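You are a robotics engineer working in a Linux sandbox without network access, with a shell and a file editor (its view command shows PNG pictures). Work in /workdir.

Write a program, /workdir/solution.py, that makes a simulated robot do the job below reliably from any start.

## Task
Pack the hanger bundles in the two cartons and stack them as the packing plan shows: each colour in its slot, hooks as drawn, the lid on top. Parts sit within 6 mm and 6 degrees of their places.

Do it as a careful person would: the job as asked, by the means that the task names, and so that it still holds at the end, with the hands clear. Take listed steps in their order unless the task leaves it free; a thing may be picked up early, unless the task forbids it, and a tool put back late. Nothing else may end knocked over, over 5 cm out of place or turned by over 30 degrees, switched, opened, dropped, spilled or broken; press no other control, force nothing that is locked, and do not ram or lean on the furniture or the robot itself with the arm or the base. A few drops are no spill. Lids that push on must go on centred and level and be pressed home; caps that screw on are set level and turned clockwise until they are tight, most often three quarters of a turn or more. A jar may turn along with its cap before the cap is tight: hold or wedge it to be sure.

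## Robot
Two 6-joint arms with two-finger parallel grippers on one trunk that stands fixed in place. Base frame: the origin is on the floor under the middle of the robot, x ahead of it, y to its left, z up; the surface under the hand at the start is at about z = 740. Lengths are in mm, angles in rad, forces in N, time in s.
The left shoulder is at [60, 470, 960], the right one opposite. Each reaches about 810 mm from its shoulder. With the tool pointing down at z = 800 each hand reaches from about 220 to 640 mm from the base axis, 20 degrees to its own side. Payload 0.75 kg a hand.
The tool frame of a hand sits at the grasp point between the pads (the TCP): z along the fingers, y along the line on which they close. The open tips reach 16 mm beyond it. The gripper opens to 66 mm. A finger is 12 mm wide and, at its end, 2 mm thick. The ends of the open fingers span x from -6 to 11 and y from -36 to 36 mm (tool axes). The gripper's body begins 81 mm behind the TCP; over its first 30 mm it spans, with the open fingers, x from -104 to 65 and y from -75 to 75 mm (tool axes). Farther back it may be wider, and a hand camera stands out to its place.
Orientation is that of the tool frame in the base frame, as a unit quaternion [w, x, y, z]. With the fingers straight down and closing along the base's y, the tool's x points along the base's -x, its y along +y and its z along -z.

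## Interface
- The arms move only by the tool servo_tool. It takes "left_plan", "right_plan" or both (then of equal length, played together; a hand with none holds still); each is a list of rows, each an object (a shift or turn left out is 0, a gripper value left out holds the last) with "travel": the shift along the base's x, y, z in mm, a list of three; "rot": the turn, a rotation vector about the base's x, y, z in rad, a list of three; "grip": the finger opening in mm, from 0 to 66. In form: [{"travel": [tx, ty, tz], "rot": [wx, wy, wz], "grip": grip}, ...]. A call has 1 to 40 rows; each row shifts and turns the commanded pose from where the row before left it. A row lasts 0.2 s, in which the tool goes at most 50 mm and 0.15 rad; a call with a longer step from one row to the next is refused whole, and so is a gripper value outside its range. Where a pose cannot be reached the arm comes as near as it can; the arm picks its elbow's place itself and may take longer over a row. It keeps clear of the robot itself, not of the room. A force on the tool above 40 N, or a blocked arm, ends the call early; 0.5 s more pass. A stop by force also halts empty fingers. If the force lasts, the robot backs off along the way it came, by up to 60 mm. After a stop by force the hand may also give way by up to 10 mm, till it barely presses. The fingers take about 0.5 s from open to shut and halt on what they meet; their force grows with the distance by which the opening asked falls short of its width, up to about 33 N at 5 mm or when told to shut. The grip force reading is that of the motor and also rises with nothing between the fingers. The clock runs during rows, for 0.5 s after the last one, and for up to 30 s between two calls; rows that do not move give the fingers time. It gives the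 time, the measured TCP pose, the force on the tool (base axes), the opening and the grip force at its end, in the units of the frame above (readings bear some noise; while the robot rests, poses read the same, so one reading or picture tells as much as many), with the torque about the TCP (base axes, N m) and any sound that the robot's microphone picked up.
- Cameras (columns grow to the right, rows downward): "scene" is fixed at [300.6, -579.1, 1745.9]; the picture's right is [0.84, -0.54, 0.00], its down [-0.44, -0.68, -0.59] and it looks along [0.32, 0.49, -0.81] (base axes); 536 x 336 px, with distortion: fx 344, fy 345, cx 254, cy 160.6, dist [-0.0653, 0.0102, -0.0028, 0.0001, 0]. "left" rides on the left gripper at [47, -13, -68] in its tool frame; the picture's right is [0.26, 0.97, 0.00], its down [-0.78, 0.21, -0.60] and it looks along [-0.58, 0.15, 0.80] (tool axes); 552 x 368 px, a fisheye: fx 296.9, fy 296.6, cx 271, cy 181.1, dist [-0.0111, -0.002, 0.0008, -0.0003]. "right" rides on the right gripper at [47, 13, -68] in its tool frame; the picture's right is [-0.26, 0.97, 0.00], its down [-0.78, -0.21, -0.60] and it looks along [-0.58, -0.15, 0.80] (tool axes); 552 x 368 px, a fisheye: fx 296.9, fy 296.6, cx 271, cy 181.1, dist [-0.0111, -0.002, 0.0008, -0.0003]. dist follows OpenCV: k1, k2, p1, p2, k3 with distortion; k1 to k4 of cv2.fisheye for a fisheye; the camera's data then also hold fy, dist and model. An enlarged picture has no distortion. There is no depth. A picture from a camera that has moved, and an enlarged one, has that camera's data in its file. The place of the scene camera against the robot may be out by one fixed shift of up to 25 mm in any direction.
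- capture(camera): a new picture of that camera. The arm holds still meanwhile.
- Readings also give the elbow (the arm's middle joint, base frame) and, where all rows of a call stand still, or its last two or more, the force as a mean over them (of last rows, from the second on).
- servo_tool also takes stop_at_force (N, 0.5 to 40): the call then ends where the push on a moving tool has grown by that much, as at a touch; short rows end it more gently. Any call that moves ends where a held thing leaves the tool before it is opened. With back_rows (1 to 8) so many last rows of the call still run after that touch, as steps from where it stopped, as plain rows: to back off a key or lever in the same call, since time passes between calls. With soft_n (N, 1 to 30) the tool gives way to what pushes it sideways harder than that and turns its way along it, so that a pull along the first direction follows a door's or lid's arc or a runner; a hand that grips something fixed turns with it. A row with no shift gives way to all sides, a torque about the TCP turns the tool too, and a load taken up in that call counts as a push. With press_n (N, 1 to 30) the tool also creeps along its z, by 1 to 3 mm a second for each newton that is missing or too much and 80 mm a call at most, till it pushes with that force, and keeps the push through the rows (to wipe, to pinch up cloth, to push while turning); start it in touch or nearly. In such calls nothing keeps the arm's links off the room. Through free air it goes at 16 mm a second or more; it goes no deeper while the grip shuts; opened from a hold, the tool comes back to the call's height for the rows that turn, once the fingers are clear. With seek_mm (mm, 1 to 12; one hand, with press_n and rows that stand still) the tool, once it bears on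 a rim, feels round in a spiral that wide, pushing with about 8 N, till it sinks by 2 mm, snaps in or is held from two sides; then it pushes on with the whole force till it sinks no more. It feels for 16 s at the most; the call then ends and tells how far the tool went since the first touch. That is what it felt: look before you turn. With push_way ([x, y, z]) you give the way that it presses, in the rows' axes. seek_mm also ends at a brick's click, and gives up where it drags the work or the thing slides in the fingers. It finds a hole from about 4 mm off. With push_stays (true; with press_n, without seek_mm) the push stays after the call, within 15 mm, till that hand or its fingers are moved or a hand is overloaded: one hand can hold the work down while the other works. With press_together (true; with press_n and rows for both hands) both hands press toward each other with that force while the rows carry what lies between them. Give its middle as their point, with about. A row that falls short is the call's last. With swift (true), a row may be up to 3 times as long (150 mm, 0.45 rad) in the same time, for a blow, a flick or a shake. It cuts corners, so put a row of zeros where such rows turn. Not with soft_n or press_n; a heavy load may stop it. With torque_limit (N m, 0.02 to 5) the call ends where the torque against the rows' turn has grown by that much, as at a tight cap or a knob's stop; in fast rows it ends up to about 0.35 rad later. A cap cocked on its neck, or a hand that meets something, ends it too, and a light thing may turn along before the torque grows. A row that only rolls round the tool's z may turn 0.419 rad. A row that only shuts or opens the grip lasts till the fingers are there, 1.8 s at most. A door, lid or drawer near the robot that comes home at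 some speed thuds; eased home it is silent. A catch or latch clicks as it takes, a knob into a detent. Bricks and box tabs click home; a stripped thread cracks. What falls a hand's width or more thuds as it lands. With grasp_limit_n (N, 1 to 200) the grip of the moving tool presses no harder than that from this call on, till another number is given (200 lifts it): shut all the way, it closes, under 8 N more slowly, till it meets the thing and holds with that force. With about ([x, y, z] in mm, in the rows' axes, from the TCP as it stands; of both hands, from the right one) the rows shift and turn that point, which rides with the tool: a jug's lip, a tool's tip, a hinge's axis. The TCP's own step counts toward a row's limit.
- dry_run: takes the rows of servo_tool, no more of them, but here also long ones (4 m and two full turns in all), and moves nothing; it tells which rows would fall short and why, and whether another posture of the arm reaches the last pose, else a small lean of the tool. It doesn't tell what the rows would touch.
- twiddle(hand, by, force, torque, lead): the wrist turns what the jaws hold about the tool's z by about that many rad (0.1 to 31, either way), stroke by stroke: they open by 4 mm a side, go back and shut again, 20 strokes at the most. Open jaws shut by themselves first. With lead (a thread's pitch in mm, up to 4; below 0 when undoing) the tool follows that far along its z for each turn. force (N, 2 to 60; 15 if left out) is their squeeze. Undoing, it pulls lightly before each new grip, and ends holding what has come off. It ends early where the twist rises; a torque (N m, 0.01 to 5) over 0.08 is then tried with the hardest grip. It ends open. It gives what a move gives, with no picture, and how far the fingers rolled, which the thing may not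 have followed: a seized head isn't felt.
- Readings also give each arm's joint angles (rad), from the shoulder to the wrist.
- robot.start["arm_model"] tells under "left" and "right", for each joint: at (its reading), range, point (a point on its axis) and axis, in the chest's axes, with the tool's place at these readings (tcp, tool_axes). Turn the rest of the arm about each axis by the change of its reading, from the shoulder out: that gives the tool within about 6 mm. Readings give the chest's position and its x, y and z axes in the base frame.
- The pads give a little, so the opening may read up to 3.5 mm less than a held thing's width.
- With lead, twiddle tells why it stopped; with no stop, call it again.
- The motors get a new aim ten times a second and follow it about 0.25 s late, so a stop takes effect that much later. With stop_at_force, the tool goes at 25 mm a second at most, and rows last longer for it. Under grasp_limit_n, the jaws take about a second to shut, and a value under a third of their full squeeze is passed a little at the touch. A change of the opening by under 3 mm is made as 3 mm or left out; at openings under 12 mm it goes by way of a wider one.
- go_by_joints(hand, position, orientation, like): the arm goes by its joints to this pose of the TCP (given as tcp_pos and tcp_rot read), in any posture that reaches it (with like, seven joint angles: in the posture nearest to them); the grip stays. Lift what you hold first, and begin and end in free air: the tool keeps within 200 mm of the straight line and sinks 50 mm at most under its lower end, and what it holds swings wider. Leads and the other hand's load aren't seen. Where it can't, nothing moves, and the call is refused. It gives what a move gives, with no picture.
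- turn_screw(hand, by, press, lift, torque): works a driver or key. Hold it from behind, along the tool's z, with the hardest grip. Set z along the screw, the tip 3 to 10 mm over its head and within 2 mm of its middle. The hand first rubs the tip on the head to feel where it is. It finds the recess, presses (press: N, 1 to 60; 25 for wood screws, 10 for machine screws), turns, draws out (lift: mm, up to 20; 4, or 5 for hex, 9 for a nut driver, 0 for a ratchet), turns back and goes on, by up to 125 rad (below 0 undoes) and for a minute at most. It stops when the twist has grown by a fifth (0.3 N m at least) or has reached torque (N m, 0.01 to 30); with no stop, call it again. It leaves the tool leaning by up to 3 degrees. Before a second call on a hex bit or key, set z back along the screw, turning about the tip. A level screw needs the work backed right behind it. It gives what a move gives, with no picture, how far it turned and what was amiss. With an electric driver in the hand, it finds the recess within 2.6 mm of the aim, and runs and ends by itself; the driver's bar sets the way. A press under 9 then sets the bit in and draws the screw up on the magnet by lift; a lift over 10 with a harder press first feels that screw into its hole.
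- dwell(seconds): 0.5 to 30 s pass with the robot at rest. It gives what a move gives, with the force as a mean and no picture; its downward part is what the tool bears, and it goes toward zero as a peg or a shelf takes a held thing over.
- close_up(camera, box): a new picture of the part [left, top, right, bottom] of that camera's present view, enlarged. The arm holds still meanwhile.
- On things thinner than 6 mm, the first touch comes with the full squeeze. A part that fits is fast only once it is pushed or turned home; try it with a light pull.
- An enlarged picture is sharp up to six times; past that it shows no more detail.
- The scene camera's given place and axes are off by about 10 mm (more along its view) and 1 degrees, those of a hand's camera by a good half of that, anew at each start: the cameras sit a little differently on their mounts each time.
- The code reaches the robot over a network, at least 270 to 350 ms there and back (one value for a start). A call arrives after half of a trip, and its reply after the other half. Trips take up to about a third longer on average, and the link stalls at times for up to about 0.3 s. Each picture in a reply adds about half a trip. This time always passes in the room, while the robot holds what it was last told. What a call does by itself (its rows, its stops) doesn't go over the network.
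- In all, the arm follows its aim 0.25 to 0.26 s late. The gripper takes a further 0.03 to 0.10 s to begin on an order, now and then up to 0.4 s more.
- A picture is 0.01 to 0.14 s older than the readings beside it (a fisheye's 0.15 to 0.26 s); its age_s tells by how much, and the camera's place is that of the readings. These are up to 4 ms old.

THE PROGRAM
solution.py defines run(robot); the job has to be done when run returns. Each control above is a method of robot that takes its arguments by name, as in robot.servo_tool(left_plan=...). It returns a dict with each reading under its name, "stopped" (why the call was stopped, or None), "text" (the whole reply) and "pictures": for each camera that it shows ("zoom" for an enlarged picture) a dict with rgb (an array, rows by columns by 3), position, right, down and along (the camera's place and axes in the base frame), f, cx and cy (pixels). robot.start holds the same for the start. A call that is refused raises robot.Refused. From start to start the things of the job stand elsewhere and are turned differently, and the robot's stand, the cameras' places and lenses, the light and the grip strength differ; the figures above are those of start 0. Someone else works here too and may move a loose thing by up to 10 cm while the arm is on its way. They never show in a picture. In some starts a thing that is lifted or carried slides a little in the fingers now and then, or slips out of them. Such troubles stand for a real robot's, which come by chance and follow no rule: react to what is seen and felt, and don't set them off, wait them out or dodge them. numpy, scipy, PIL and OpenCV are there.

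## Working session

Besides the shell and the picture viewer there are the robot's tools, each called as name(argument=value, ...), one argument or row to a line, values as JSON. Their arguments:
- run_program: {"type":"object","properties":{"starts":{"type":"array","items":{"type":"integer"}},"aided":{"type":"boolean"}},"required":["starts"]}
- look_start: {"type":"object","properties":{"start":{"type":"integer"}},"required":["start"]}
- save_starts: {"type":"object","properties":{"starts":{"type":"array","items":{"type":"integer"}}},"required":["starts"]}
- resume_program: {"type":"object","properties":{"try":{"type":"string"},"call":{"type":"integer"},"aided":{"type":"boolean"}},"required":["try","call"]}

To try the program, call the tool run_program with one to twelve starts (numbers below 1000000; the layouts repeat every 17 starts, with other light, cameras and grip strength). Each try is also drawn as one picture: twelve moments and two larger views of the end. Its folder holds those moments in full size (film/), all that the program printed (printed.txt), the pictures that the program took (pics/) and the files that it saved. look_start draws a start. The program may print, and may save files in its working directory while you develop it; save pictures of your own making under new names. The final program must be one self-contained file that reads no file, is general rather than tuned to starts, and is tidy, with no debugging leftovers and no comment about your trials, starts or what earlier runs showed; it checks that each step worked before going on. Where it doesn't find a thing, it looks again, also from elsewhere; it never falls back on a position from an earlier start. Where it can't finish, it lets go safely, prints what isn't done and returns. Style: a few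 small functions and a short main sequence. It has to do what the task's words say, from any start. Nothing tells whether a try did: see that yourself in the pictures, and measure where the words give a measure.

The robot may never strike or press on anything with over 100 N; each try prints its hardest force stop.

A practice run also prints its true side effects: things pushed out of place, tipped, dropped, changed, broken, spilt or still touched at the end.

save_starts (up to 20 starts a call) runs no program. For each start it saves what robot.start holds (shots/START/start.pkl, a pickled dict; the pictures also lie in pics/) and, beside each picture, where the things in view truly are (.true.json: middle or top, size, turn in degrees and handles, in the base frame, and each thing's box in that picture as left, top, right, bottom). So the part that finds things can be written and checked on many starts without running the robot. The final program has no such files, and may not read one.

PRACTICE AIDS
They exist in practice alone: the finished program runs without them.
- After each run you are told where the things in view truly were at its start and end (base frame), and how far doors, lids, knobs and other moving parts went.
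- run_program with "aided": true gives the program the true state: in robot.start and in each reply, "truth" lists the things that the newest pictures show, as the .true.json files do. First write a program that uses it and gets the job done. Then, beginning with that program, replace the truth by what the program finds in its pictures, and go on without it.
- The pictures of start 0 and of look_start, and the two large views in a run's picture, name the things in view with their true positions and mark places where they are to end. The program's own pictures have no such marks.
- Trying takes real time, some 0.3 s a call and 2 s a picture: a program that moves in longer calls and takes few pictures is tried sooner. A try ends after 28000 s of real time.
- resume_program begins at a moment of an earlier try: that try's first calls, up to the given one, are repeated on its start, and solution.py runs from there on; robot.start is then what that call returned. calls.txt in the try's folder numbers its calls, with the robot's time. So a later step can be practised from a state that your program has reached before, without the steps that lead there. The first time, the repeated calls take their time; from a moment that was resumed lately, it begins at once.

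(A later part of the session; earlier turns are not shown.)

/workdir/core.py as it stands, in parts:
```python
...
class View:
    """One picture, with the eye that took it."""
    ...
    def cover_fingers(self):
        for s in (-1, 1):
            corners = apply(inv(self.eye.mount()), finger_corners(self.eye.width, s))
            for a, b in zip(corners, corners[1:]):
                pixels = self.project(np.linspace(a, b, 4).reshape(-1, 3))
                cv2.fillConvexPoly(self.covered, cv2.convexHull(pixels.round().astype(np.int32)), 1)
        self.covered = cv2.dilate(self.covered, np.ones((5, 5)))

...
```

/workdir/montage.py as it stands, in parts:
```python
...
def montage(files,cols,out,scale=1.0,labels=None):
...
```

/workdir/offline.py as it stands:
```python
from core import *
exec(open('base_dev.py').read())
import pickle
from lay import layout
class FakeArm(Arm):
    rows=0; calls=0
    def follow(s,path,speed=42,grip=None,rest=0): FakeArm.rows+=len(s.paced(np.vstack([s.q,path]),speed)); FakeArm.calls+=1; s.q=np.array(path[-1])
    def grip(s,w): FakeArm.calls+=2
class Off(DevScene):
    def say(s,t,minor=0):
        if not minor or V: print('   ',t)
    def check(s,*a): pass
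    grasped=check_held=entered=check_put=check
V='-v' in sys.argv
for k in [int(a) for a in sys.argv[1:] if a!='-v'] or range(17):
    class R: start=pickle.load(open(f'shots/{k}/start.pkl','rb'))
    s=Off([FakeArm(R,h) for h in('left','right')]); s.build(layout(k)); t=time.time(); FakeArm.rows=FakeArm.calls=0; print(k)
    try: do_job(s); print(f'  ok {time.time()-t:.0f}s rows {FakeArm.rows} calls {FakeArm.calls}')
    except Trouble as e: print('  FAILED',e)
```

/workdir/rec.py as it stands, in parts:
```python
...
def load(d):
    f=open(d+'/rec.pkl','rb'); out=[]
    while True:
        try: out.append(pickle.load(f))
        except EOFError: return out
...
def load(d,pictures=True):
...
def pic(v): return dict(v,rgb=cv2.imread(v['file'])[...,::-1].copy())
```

```bash
cd /workdir; sed -n '1,75p' runs/011_start14/log.txt | cut -c1-190; echo; tail -14 runs/011_start12/log.txt | cut -c1-190; grep -h '!!!' runs/011*/log.txt
```

```text
 30   57 yellow: left tilt 0 at [-136.    3.] -> GOAL [362.  30. 740. -90.] aside 0 up 16,20 (0.3s)
 32    0   before true-believed [ 0.1  0.3 -0.1] yaw 0.1 tilt 0 (bel 0.0) z [740.0, 892.0] y:0.60/31
 36   68   shut width 4.5 force 22.9 grasp error [-0.4  2.3 -0.1] [0.1 0.2 0.4]
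 38    0   held w 4.5 true-believed [-2.1  0.5 -3.3] yaw -0.0 tilt 2 (bel 0.5) z [746.0, 908.0]
 40    0   over w 4.5 true-believed [-0.8 -0.9 -1.9] yaw -0.1 tilt 2 (bel 0.1) z [753.0, 915.0]
 42    0   over w 4.5 true-believed [ 0.6  0.5 -0.5] yaw 0.2 tilt 2 (bel 0.3) z [745.0, 908.0]
 43   78   down [1.6 0.6 1.1] [-0.  -0.3 -0.2] force [0.6, -1.5, 1.6] true-believed [ 0.8 -0.2  1.9] yaw 0.2 tilt 1 (bel 0.3) z [740.0, 897.0]
 45   81   put true-believed [1.  0.4 0. ] yaw 0.0 tilt 0 (bel 0.0) z [740.0, 892.0]
 46    0   after true-believed [0. 0. 0.] yaw 0.0 tilt 0 (bel 0.0) z [740.0, 892.0] y:0.60/30 l:0.83/38
 46    0 blue R0: right tilt 35 at [14. -0.] -> GOAL [435.  29. 777. -90.] aside -24 up 144,135 (0.1s)
 49    0   before true-believed [-0.4 -0.3  0.5] yaw 0.2 tilt 0 (bel 0.0) z [744.0, 871.0] y:0.82/142 g:0.71/15
 51   93   shut width 16.5 force 23.0 grasp error [ 2.  -0.3  0.3] [ 0.1 -0.1  0.3]
 53    0   held w 16.5 true-believed [ 1.3 -0.3  0.7] yaw -0.3 tilt 0 (bel 0.4) z [884.0, 1012.0] y:0.93/88 g:0.92/132
 55    0   over w 16.5 true-believed [ 0.2 -0.2  1.8] yaw 0.2 tilt 1 (bel 0.7) z [911.0, 1042.0] y:0.97/73 l:1.00/101
 59    0   over w 16.5 true-believed [0.6 0.1 1.4] yaw 0.2 tilt 0 (bel 0.3) z [826.0, 955.0] y:0.96/87 l:1.00/71
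 60  106   down [-0.5  1.6  2.1] [ 0.3  0.3 -0. ] force [1.9, 2.2, 2.5] true-believed [0.9 0.3 1.4] yaw 0.2 tilt 1 (bel 0.4) z [808.0, 936.0]
 61  108   down [-8.9 10.2 26.7] [2.4 2.3 0.2] force [4.4, 1.6, 15.3] true-believed [2.9 1.2 3. ] yaw -0.0 tilt 4 (bel 3.4) z [806.0, 934.0]
 64    0 !!! yellow elsewhere true-believed [-15.1   8.8  -0. ] yaw -1.8 tilt 0 (bel 0.0) z [740.0, 892.0]
 64    0   after true-believed [ 2.2 -1.1  2.6] yaw 0.2 tilt 0 (bel 0.0) z [753.0, 880.0] y:0.81/95 l:0.85/51
 64    0 blue R4: right tilt 35 at [14. -0.] -> GOAL [420.  42. 777. -92.] aside -24 up 144,135 (0.1s)
 66    0   before true-believed [0.1 0.1 0.5] yaw 0.2 tilt 0 (bel 0.0) z [744.0, 871.0] y:0.74/86 g:0.83/24 l:0.92/109
 70  120   shut width 16.5 force 22.8 grasp error [0.  0.1 0.3] [-0.1  0.   0.2]
 72    0   held w 16.5 true-believed [0.4 1.2 1.4] yaw 0.1 tilt 0 (bel 0.3) z [885.0, 1013.0] y:0.97/135 g:0.97/149
 74    0   over w 16.5 true-believed [0.2 0.2 1.9] yaw 0.1 tilt 1 (bel 0.1) z [910.0, 1037.0] y:0.95/89 l:0.99/106
 76    0   over w 16.5 true-believed [ 0.3 -0.2  0.3] yaw 0.4 tilt 1 (bel 0.2) z [826.0, 955.0] y:0.83/93 l:0.86/57
 78  133   down [-0.5  0.3 -0.9] [ 0.1 -0.1  0.3] force [0.9, 2.5, 2.1] true-believed [-0.3  0.   1.5] yaw -0.2 tilt 1 (bel 0.1) z [805.0, 933.0]
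 79  135   down [ 0.2 -1.3  0.5] [-0.3 -0.  -0.1] force [2.0, 2.3, 1.2] true-believed [0.  0.2 1.1] yaw 0.2 tilt 0 (bel 0.3) z [779.0, 906.0]
 82    0   after true-believed [ 0.1 -0.8  2.7] yaw 0.1 tilt 0 (bel 0.0) z [753.0, 880.0] y:0.82/120 l:0.93/62
 82    0 pink R6: right tilt 35 at [14. -0.] -> GOAL [395.  43. 777. -92.] aside 0 up 144,135 (0.1s)
 84    0   before true-believed [-0.2  0.2  0.5] yaw 0.2 tilt 0 (bel 0.0) z [744.0, 871.0] g:0.93/55 l:0.92/144
 88  147   shut width 16.5 force 23.0 grasp error [ 0.7 -0.4 -1.6] [-0.1  0.   0.2]
 90    0   held w 16.5 true-believed [ 1.2 -0.8 -0. ] yaw -0.1 tilt 0 (bel 0.1) z [885.0, 1013.0] y:0.90/216 g:0.99/170
 92    0   over w 16.5 true-believed [-0.  -0.7  0.3] yaw 0.0 tilt 1 (bel 0.4) z [908.0, 1038.0] y:0.96/89 l:1.00/107
 94    0   over w 16.5 true-believed [ 0.5 -0.4 -0.5] yaw -0.1 tilt 0 (bel 0.2) z [825.0, 953.0] y:0.88/103 l:0.87/53
 96  160   down [-0.4  1.  -0.5] [-0.   0.2 -0.3] force [2.2, 2.2, 1.3] true-believed [ 0.2 -0.5  0.2] yaw 0.3 tilt 0 (bel 0.2) z [804.0, 932.0]
 97  162   down [-1.  -0.4 -0.9] [-0.   0.1  0.4] force [2.4, 2.0, 1.7] true-believed [-0.1 -0.2 -0.4] yaw -0.3 tilt 0 (bel 0.1) z [775.0, 903.0]
100    0   after true-believed [-0.9 -1.5  2.7] yaw 0.1 tilt 0 (bel 0.0) z [753.0, 880.0] y:0.90/115 l:0.79/42
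100    0 white R1: right tilt 28 at [11. -0.] -> GOAL [371.  44. 777. -92.] aside 0 up 144,135 (0.1s)
102    0   before true-believed [ -0.1 116.2   0.5] yaw 0.2 tilt 0 (bel 0.0) z [744.0, 871.0] y:0.75/135 g:0.87/20 l:0.80/16
105  173   shut width 16.2 force 23.4 grasp error [-0.2 -0.4  0.6] [-0.1 -0.1 -0.3]
107    0   held w 16.2 true-believed [   0.4  120.  -136.7] yaw -0.1 tilt 0 (bel 0.7) z [744.0, 871.0] y:0.76/80 g:0.95/174 l:0.94/16
109    0   over w 16.2 true-believed [ 344.    99.1 -165.5] yaw -1.5 tilt 0 (bel 0.2) z [744.0, 871.0] y:0.98/110 l:1.00/91
112    0   over w 16.2 true-believed [346.1  97.7 -84.2] yaw -1.9 tilt 0 (bel 0.2) z [744.0, 871.0] y:0.90/86 l:0.86/44
115  187   down [0.2 0.1 0.2] [-0.   0.  -0.3] force [2.1, 2.7, 1.4] true-believed [345.9  99.8 -60.6] yaw -1.7 tilt 0 (bel 0.0) z [744.0, 871.0]
116  189   down [-1.4 -0.9  1.2] [-0.1  0.1  0.2] force [0.0, 1.6, 0.7] true-believed [-359.7   20.9  -34.1] yaw -5.1 tilt 0 (bel 0.2) z [744.0, 871.0]
119    0   after true-believed [346.5  98.3  -6.3] yaw -1.9 tilt 0 (bel 0.0) z [744.0, 871.0] y:0.83/90 l:0.74/39
119    0 white R5: right tilt 28 at [11. -0.] -> GOAL [347.  45. 777. -92.] aside 0 up 68,135 (0.1s)
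121    0   before true-believed [-0.1  0.2  0.5] yaw 0.2 tilt 0 (bel 0.0) z [744.0, 871.0] g:0.98/51 l:0.85/132
126  203   shut width 16.5 force 23.2 grasp error [1.5 0.7 0.2] [ 0.1 -0.2 -0.2]
128    0   held w 16.5 true-believed [ 0.8  0.3 -0.7] yaw 0.3 tilt 0 (bel 0.4) z [809.0, 937.0] y:0.81/34 g:0.98/93 l:1.00/65
130    0   over w 16.5 true-believed [ 0.3 -0.5 -0.3] yaw 0.1 tilt 0 (bel 0.2) z [910.0, 1038.0] y:0.89/103 l:0.99/82
132    0   over w 16.5 true-believed [ 0.4 -0.5 -1.9] yaw -0.0 tilt 0 (bel 0.1) z [823.0, 952.0] y:0.82/71 l:0.70/31
133  214   down [-0.2  0.1  0.1] [-0.   0.   0.2] force [0.8, 2.4, 2.0] true-believed [ 0.9 -0.8 -0.4] yaw -0.2 tilt 0 (bel 0.0) z [804.0, 932.0]
134  216   down [0.6 0.4 1.4] [ 0.1 -0.1 -0.3] force [2.7, 3.0, 2.4] true-believed [ 0.2  0.  -0.7] yaw 0.4 tilt 0 (bel 0.2) z [777.0, 905.0]
137    0   after true-believed [1.7 0.3 2.7] yaw 0.0 tilt 0 (bel 0.0) z [753.0, 880.0] y:0.77/79 l:0.56/22
137    0 gold R2: right tilt 28 at [11. -0.] -> GOAL [322.  46. 777. -92.] aside 0 up 144,135 (0.1s)
139    0   before true-believed [ 0.4 -0.1  0.5] yaw 0.2 tilt 0 (bel 0.0) z [744.0, 871.0] y:0.77/134 g:0.94/65 l:0.93/38
141  227   shut width 16.5 force 22.7 grasp error [-2.6  1.1 -0.1] [0.1 0.3 0.1]
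143    0   held w 16.5 true-believed [0.8 0.1 1.4] yaw -0.7 tilt 0 (bel 0.3) z [887.0, 1015.0] y:0.89/78 g:0.91/198 l:1.00/32
145    0   over w 16.5 true-believed [0.8 0.2 1.5] yaw -0.7 tilt 1 (bel 0.3) z [909.0, 1037.0] y:0.90/117 l:0.97/77
149    0   over w 16.5 true-believed [1.5 0.1 0.9] yaw -0.5 tilt 1 (bel 0.3) z [822.0, 950.0] y:0.77/59 l:0.49/17
150  240   down [-1.1 -2.6  0.2] [-0.1  0.2  0.3] force [0.9, 2.6, 1.9] true-believed [0.5 0.  1.5] yaw -0.2 tilt 1 (bel 0.2) z [805.0, 934.0]
151  242   down [-1.1 -1.2 -0.4] [-0.1  0.2 -0. ] force [0.7, 2.1, 2.0] true-believed [ 1.4 -0.3  1.2] yaw 0.0 tilt 1 (bel 0.3) z [777.0, 905.0]
154    0   after true-believed [ 0.6 -0.4  2.7] yaw 0.0 tilt 0 (bel 0.0) z [753.0, 880.0] y:0.83/77 l:0.44/14
154    0 gold R3: right tilt 20 at [ 7. -0.] -> GOAL [298.  46. 777. -92.] aside 0 up 68,135 (0.1s)
156    0   before true-believed [-0.2 -0.   0.5] yaw 0.2 tilt 0 (bel 0.0) z [744.0, 871.0] g:0.85/22
158  256   shut width 16.5 force 22.9 grasp error [ 0.5  0.5 -1.2] [0.2 0.  0.3]
160    0   held w 16.5 true-believed [ 0.5 -0.1  1. ] yaw 0.3 tilt 0 (bel 0.4) z [811.0, 940.0] g:0.90/18
162    0   over w 16.5 true-believed [ 1.8 -1.6  0.6] yaw 0.2 tilt 0 (bel 0.2) z [909.0, 1037.0] y:0.88/123 l:0.97/60
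164    0   over w 16.5 true-believed [ 2.3 -0.6 -0.1] yaw -0.3 tilt 0 (bel 0.2) z [822.0, 951.0] y:0.75/47 l:0.62/15
165  270   down [ 0.3 -1.  -0.9] [-0.2 -0.2  0.2] force [0.6, 2.2, 0.9] true-believed [ 2.4 -0.2  1.6] yaw -0.1 tilt 0 (bel 0.2) z [805.0, 933.0]
166  271   down [-0.3  0.5  0.3] [-0.1 -0.3  0. ] force [1.9, 3.0, 1.9] true-believed [ 2.  -0.7  1.4] yaw 0.0 tilt 0 (bel 0.3) z [777.0, 906.0]
169    0   after true-believed [2.4 0.  2.7] yaw 0.0 tilt 0 (bel 0.0) z [753.0, 880.0] y:0.85/67 l:0.95/19
169    0 green: right tilt 32 at [78. 90.] -> GOAL [371.  44. 884. -92.] aside 0 up 16,28 (0.4s)
171    0   before true-believed [-0.4  0.2 -0.1] yaw 0.5 tilt 0 (bel 0.0) z [740.0, 892.0] g:0.83/111

186    0   after true-believed [0.1 0.2 0.2] yaw -0.1 tilt 0 (bel 0.0) z [884.0, 1036.0] g:0.80/105
186    0 white L3: left tilt 35 at [-14.   0.] -> GOAL [396.  69. 921. -90.] aside -24 up 144,135 (0.1s)
189    0   before true-believed [-0.3  0.2  0.5] yaw -0.3 tilt 0 (bel 0.0) z [744.0, 871.0] y:0.65/11 g:0.74/20 l:0.70/31
192  318   shut width 16.3 force 31.8 grasp error [-0.5 -0.1  0.9] [-0.   0.   0.3]
194    0   held w 16.3 true-believed [-0.8  0.   0.4] yaw -0.1 tilt 1 (bel 0.4) z [885.0, 1015.0] y:0.92/33 g:0.46/67 l:1.00/55
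196    0   over w 16.3 true-believed [0.2 0.2 0.6] yaw 0.4 tilt 1 (bel 0.4) z [1054.0, 1184.0] g:1.00/85
198    0   over w 16.3 true-believed [-0.6  1.2  0.6] yaw 0.0 tilt 0 (bel 0.2) z [967.0, 1097.0] g:0.93/69
199  330   down [-0.7 -0.7 -2. ] [-0.5  0.2  0.4] force [7.1, -6.5, 1.8] true-believed [-0.3  0.2  0.6] yaw 0.5 tilt 1 (bel 0.6) z [946.0, 1076.0]
200  332   down [-1.2 -0.1 -0.6] [ 0.   0.1 -0.1] force [8.6, -6.8, -0.1] true-believed [-0.7  0.2  1.2] yaw -0.1 tilt 0 (bel 0.1) z [920.0, 1049.0]
203    0   after true-believed [-1.7  0.9  2.7] yaw -0.2 tilt 0 (bel 0.0) z [897.0, 1024.0] g:0.81/102
203    0 blue L4: left tilt 35 at [-14.   0.] -> GOAL [372.  69. 921. -90.] aside 0 up 144,135 (0.1s)
205    0   before true-believed [-0.1  0.3  0.5] yaw -0.3 tilt 0 (bel 0.0) z [744.0, 871.0] y:0.87/20 g:0.24/6 l:0.89/49
208  345   shut width 16.3 force 32.2 grasp error [-1.1 -0.3 -0.4] [-0.1  0.2 -0.3]
209  348 TROUBLE the left arm was stopped: stopped in row 5 (left hand): the held thing left the tool; the commanded pose is now the measured one
 64    0 !!! yellow elsewhere true-believed [-15.1   8.8  -0. ] yaw -1.8 tilt 0 (bel 0.0) z [740.0, 892.0]
365    0 !!! yellow elsewhere true-believed [ 7.3 -6.8  0. ] yaw 2.5 tilt 0 (bel 0.0) z [740.0, 892.0]
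365    0 !!! green elsewhere true-believed [ 8.1 -7.2  0.3] yaw 2.6 tilt 0 (bel 0.0) z [884.0, 1036.0]
```

```bash
cd /workdir && for k in 14 3 4 12; do echo "== $k"; grep -E "down|after" runs/011_start$k/log.txt | awk '{print}' | grep -v "  after" | python3 -c "
import sys,re
for l in sys.stdin:
    v=[float(x) for x in re.findall(r'-?\d+\.\d*',l.split('down')[1].split(']')[0])]
    if max(map(abs,v))>2.7: print(l[:175].rstrip())
"; done; grep -B1 -A14 "green:" runs/011_start3/log.txt | cut -c1-170; grep -A14 "lid:" runs/011_start4/log.txt | cut -c1-170;  tail -3 runs/011_start12/calls.txt | cut -c1-300
```

```text
== 14
 61  108   down [-8.9 10.2 26.7] [2.4 2.3 0.2] force [4.4, 1.6, 15.3] true-believed [2.9 1.2 3. ] yaw -0.0 tilt 4 (bel 3.4) z [806.0, 934.0]
201  330   down [-0.6 -0.5 -3.2] [-0.5  0.1  0.1] force [13.9, -10.1, 1.9] true-believed [-0.9  0.5  0.9] yaw 0.1 tilt 0 (bel 0.5) z [945.0, 1075.0]
259  428   down [-0.4  1.2  5.4] [ 0.2  0.  -0.1] force [0.6, -1.2, 2.1] true-believed [-0.3 -0.5  0.3] yaw 0.2 tilt 0 (bel 0.2) z [954.0, 1082.0]
331  548   down [-0.3 -0.3  3.2] [ 0.4 -0.  -0.5] force [10.3, -10.2, 5.2] true-believed [0.7 0.2 1. ] yaw 1.6 tilt 1 (bel 0.4) z [1014.0, 1071.0]
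== 3
177  327   down [ 2.4 -0.1  8.6] [-0.4 -0.8 -0.1] force [14.0, 14.7, 5.9] true-believed [ 0.4  0.9 -1.4] yaw 0.3 tilt 3 (bel 0.9) z [884.0, 1049.0]
193  356   down [-3.  -0.9  2.1] [-0.2  0.4  0. ] force [9.4, -10.3, 6.8] true-believed [ 2.8 -0.1 -0.1] yaw 0.4 tilt 3 (bel 0.5) z [947.0, 1089.0]
194  358   down [-10.2   0.9  27.9] [-1.7  3.1 -0.7] force [8.2, -12.3, 13.1] true-believed [ 7.  -0.3 -0.4] yaw 0.1 tilt 5 (bel 3.6) z [940.0, 1089.0]
226  424   down [-1.   1.   3.3] [-0.1  0.5 -0.3] force [3.7, -4.1, -0.2] true-believed [ 2.2 -0.6 -4.2] yaw -0.3 tilt 2 (bel 0.5) z [919.0, 1054.0]
310  580   down [-0.2 -0.7  3. ] [ 0.3 -0.2  0.4] force [4.8, -7.5, 1.2] true-believed [-0.2 -0.6 -0.5] yaw -0.1 tilt 1 (bel 0.4) z [1018.0, 1072.0]
== 4
362  555   down [ 4.2 -2.5 21.4] [ 1.9 -2.4 -0.4] force [9.2, -8.2, 12.7] true-believed [-5.8  4.2  2.1] yaw 4.0 tilt 10 (bel 3.1) z [1010.0, 1113.0]
== 12
183  302   down [-3.4  0.1  3.5] [0.1 0.4 0.3] force [-0.1, 0.1, 3.3] true-believed [-0.7 -0.8  0.6] yaw -0.5 tilt 1 (bel 0.4) z [886.0, 1042.0]
163    0   after true-believed [-0.5 -0.8  2.7] yaw -0.8 tilt 0 (bel 0.0) z [753.0, 880.0] y:0.81/61 l:1.00/26
163    0 green: right tilt 32 at [ 11. -90.] -> GOAL [307.  16. 884.  90.] aside 0 up 20,28 (0.5s)
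165    0   before true-believed [0.7 0.7 0. ] yaw 0.1 tilt 0 (bel 0.0) z [740.0, 892.0] g:0.81/72
168  313   shut width 4.3 force 33.4 grasp error [ 0.3 -0.8 -1.1] [-0.1 -0.2 -0.3]
170    0   held w 4.3 true-believed [ 0.8 -0.9  0.2] yaw 0.1 tilt 1 (bel 0.4) z [753.0, 908.0]
172    0   over w 4.6 true-believed [ 2.5 -0.6 -4.6] yaw -0.7 tilt 4 (bel 0.4) z [894.0, 1066.0] l:1.00/73
175    0   over w 4.6 true-believed [ 1.9 -0.1 -4.9] yaw 0.0 tilt 3 (bel 0.3) z [884.0, 1053.0] l:1.00/79
177  327   down [ 2.4 -0.1  8.6] [-0.4 -0.8 -0.1] force [14.0, 14.7, 5.9] true-believed [ 0.4  0.9 -1.4] yaw 0.3 tilt 3 (bel 0.9) z [884.0, 1049.0]
179  330   put true-believed [2.7 1.3 4.2] yaw 0.2 tilt 2 (bel 0.0) z [884.0, 1044.0]
180    0   after true-believed [0. 0. 0.] yaw 0.0 tilt 2 (bel 0.0) z [884.0, 1044.0] g:0.48/47 l:1.00/160
180    0 white L5: left tilt 35 at [14. -0.] -> GOAL [379.  19. 925.  90.] aside 49 up 144,135 (0.2s)
183    0   before true-believed [ 0.1 -0.2  0.5] yaw 0.4 tilt 0 (bel 0.0) z [744.0, 871.0] y:0.48/66 g:0.62/64 l:1.00/64
185  343   shut width 16.2 force 32.6 grasp error [ 0.2 -0.3 -0.8] [-0.  -0.1  0.1]
187    0   held w 16.2 true-believed [ 0.7 -0.5  1.4] yaw 0.3 tilt 0 (bel 0.4) z [885.0, 1013.0] y:0.29/21 g:0.66/65 l:1.00/59
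189    0   over w 16.2 true-believed [-0.1 -0.3  0.3] yaw 0.4 tilt 0 (bel 0.2) z [1059.0, 1188.0] g:0.92/83
192    0   over w 16.2 true-believed [ 0.2 -0.7 -0.5] yaw 0.5 tilt 1 (bel 0.4) z [970.0, 1099.0] g:0.67/53
334    0 lid: left tilt 27 at [3. 0.] -> GOAL [ 403.   55. 1014.  -90.] aside 0 up 16,42 (0.9s)
336    0   before true-believed [ 0.1 -0.2 -0.4] yaw 0.3 tilt 0 (bel 0.1) z [740.0, 790.0] l:1.00/52
344  532   shut width 14.8 force 26.2 grasp error [-0.6 -0.3 -1.5] [-0.2  0.2  0. ]
346    0   held w 13.6 true-believed [-1.8  6.8  1. ] yaw 6.3 tilt 12 (bel 0.3) z [740.0, 830.0]
348    0   over w 13.2 true-believed [-1.6  6.   0.7] yaw 4.2 tilt 16 (bel 1.5) z [1031.0, 1137.0]
355    0   over w 14.6 true-believed [-4.2  7.8  0.8] yaw 0.6 tilt 17 (bel 1.3) z [1014.0, 1144.0]
362  555   down [ 4.2 -2.5 21.4] [ 1.9 -2.4 -0.4] force [9.2, -8.2, 12.7] true-believed [-5.8  4.2  2.1] yaw 4.0 tilt 10 (bel 3.1) z [1010.0, 1113.0]
364  558   put true-believed [-5.8 -7.1 10.3] yaw 3.6 tilt 5 (bel 0.0) z [1012.0, 1086.0]
365    0 !!! yellow elsewhere true-believed [ 7.3 -6.8  0. ] yaw 2.5 tilt 0 (bel 0.0) z [740.0, 892.0]
365    0 !!! green elsewhere true-believed [ 8.1 -7.2  0.3] yaw 2.6 tilt 0 (bel 0.0) z [884.0, 1036.0]
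365    0   after true-believed [0. 0. 0.] yaw 0.0 tilt 5 (bel 0.0) z [1012.0, 1086.0] l:0.16/8
208 345.3 s servo_tool
209 347.7 s servo_tool
210 348.0 s capture
```

View /workdir/runs/011_start14/film.png

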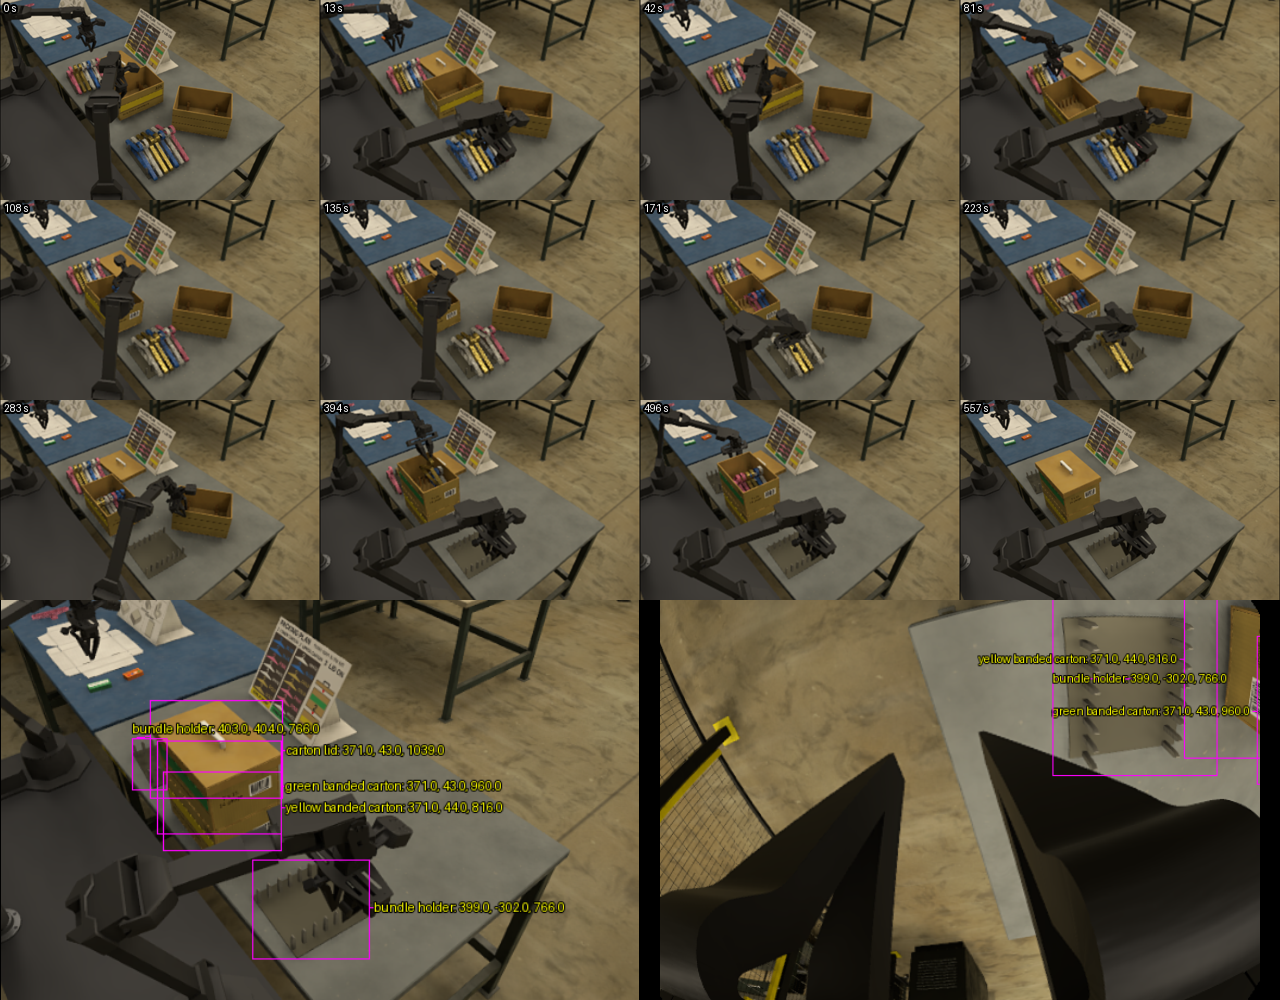

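```bash
cd /workdir
cat > ds.py <<'E'
"""views of an aided recording, with the believed poses at that time"""
from dbg import *
class Eye:
    def __init__(s,name,cam,tool,mount,width): s.name,s.cam,s._tool,s._mount,s.width,s.q=name,cam,tool,mount,width,np.zeros(6)
    def camera(s,q): return s.cam,None
    def mount(s): return s._mount
    def tool(s): return s._tool
def items(d):
    L=rec.load(d); out=[]; last=None
    for n,name,kw,r in L:
        if name in('capture','close_up'): last=(n,r)
        if name=='note' and kw[0]=='view':
            _,tag,arm,cam,tool,mount,width,thing,poses=kw[:9]
            out.append(dict(n=last[0],tag=tag,arm=arm,eye=Eye(arm,cam,tool,mount,width),thing=thing,poses=poses,pic=list(last[1]['pictures'].values())[0],truth=last[1].get('truth'),run=d))
    return out
def view(it):
    v=View(rec.pic(it['pic']),it['eye']); v.cover_fingers(); return v
E
python3 -c "
from ds import *
I=items('runs/011_start4')
sel=[]
for nm in ('gold R2','white L3','gold L2'):
    s=[i for i in I if i['thing']==nm]; sel+=[s[0],s[1],s[3],s[4]]
montage([cv2.imread(i['pic']['file']) for i in sel],4,'v/a.png',.9,labels=[f\"{i['n']} {i['tag']} {i['thing']}\" for i in sel])
"
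```

```text
(no output)
```

View /workdir/v/a.png

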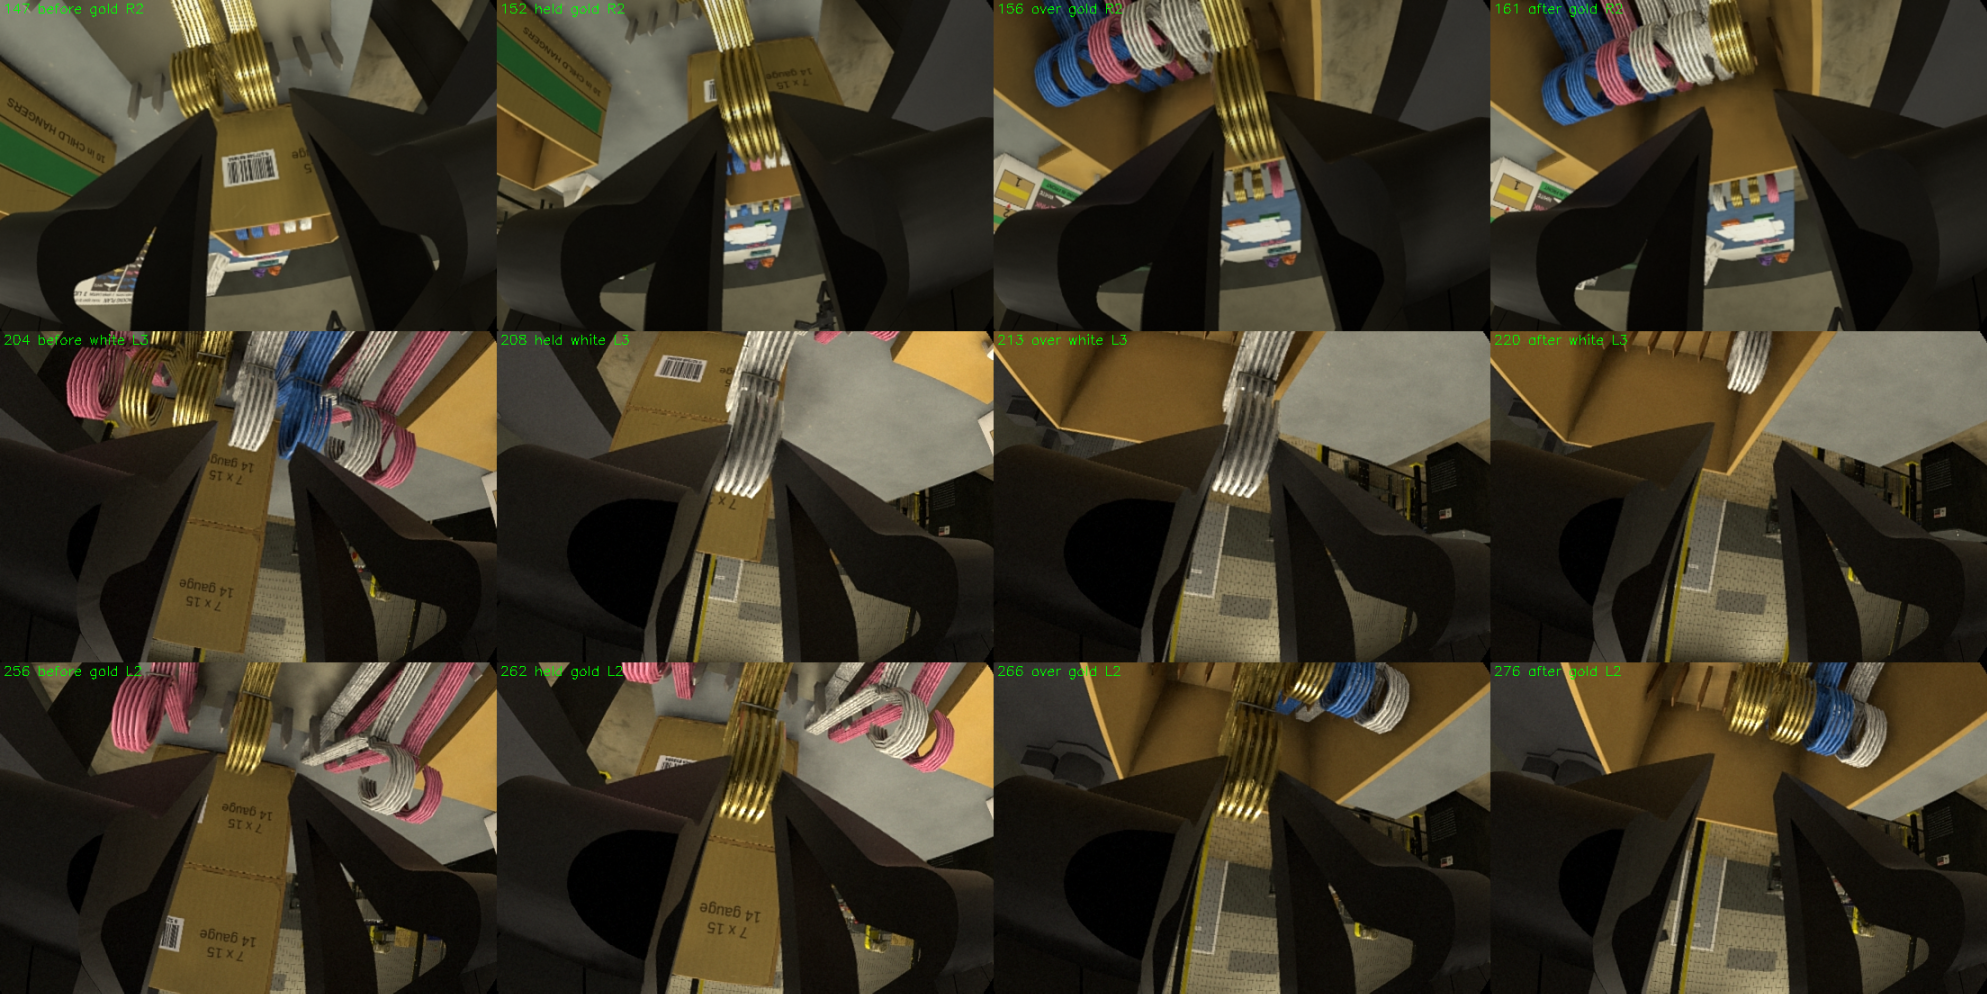

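```bash
cd /workdir && ls && wc -l src/*.py *.py
```

```text
__pycache__
base_dev.py
build.py
core.py
dbg.py
dev.py
ds.py
e1.py
e2.py
finger.pkl
fit0.py
lay.py
montage.py
offline.py
ov.py
pics
rec.py
runs
shots
solution.py
src
start0
t1.py
t10.py
t11.py
t12.py
t13.py
t14.py
t2.py
t3.py
t4.py
t5.py
t6.py
t7.py
t8.py
t9.py
v
   127 src/10_geometry.py
   164 src/20_arm.py
   110 src/30_shapes.py
   141 src/40_vision.py
   102 src/50_survey.py
   224 src/60_planning.py
    91 src/80_job.py
    40 base_dev.py
     6 build.py
   959 core.py
    49 dbg.py
    60 dev.py
    17 ds.py
    80 e1.py
    61 e2.py
    93 fit0.py
    19 lay.py
    14 montage.py
    19 offline.py
    14 ov.py
    36 rec.py
  1022 solution.py
    18 t1.py
    57 t10.py
    19 t11.py
    35 t12.py
    35 t13.py
    22 t14.py
    19 t2.py
    42 t3.py
    54 t4.py
    19 t5.py
    70 t6.py
     9 t7.py
    22 t8.py
    31 t9.py
  3900 total
Table axis aligned 1300x800, front edge x=200/250/300. Card foot 420 wide (A3?), >=20 behind lid, overlaps y-range of cartons in 7/13 -> detect it as a Shape.
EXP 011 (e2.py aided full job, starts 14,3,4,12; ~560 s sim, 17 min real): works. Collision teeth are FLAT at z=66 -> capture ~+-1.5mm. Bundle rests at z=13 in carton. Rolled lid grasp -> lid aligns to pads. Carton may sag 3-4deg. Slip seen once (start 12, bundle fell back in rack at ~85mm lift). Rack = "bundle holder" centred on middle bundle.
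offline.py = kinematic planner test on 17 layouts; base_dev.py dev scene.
```

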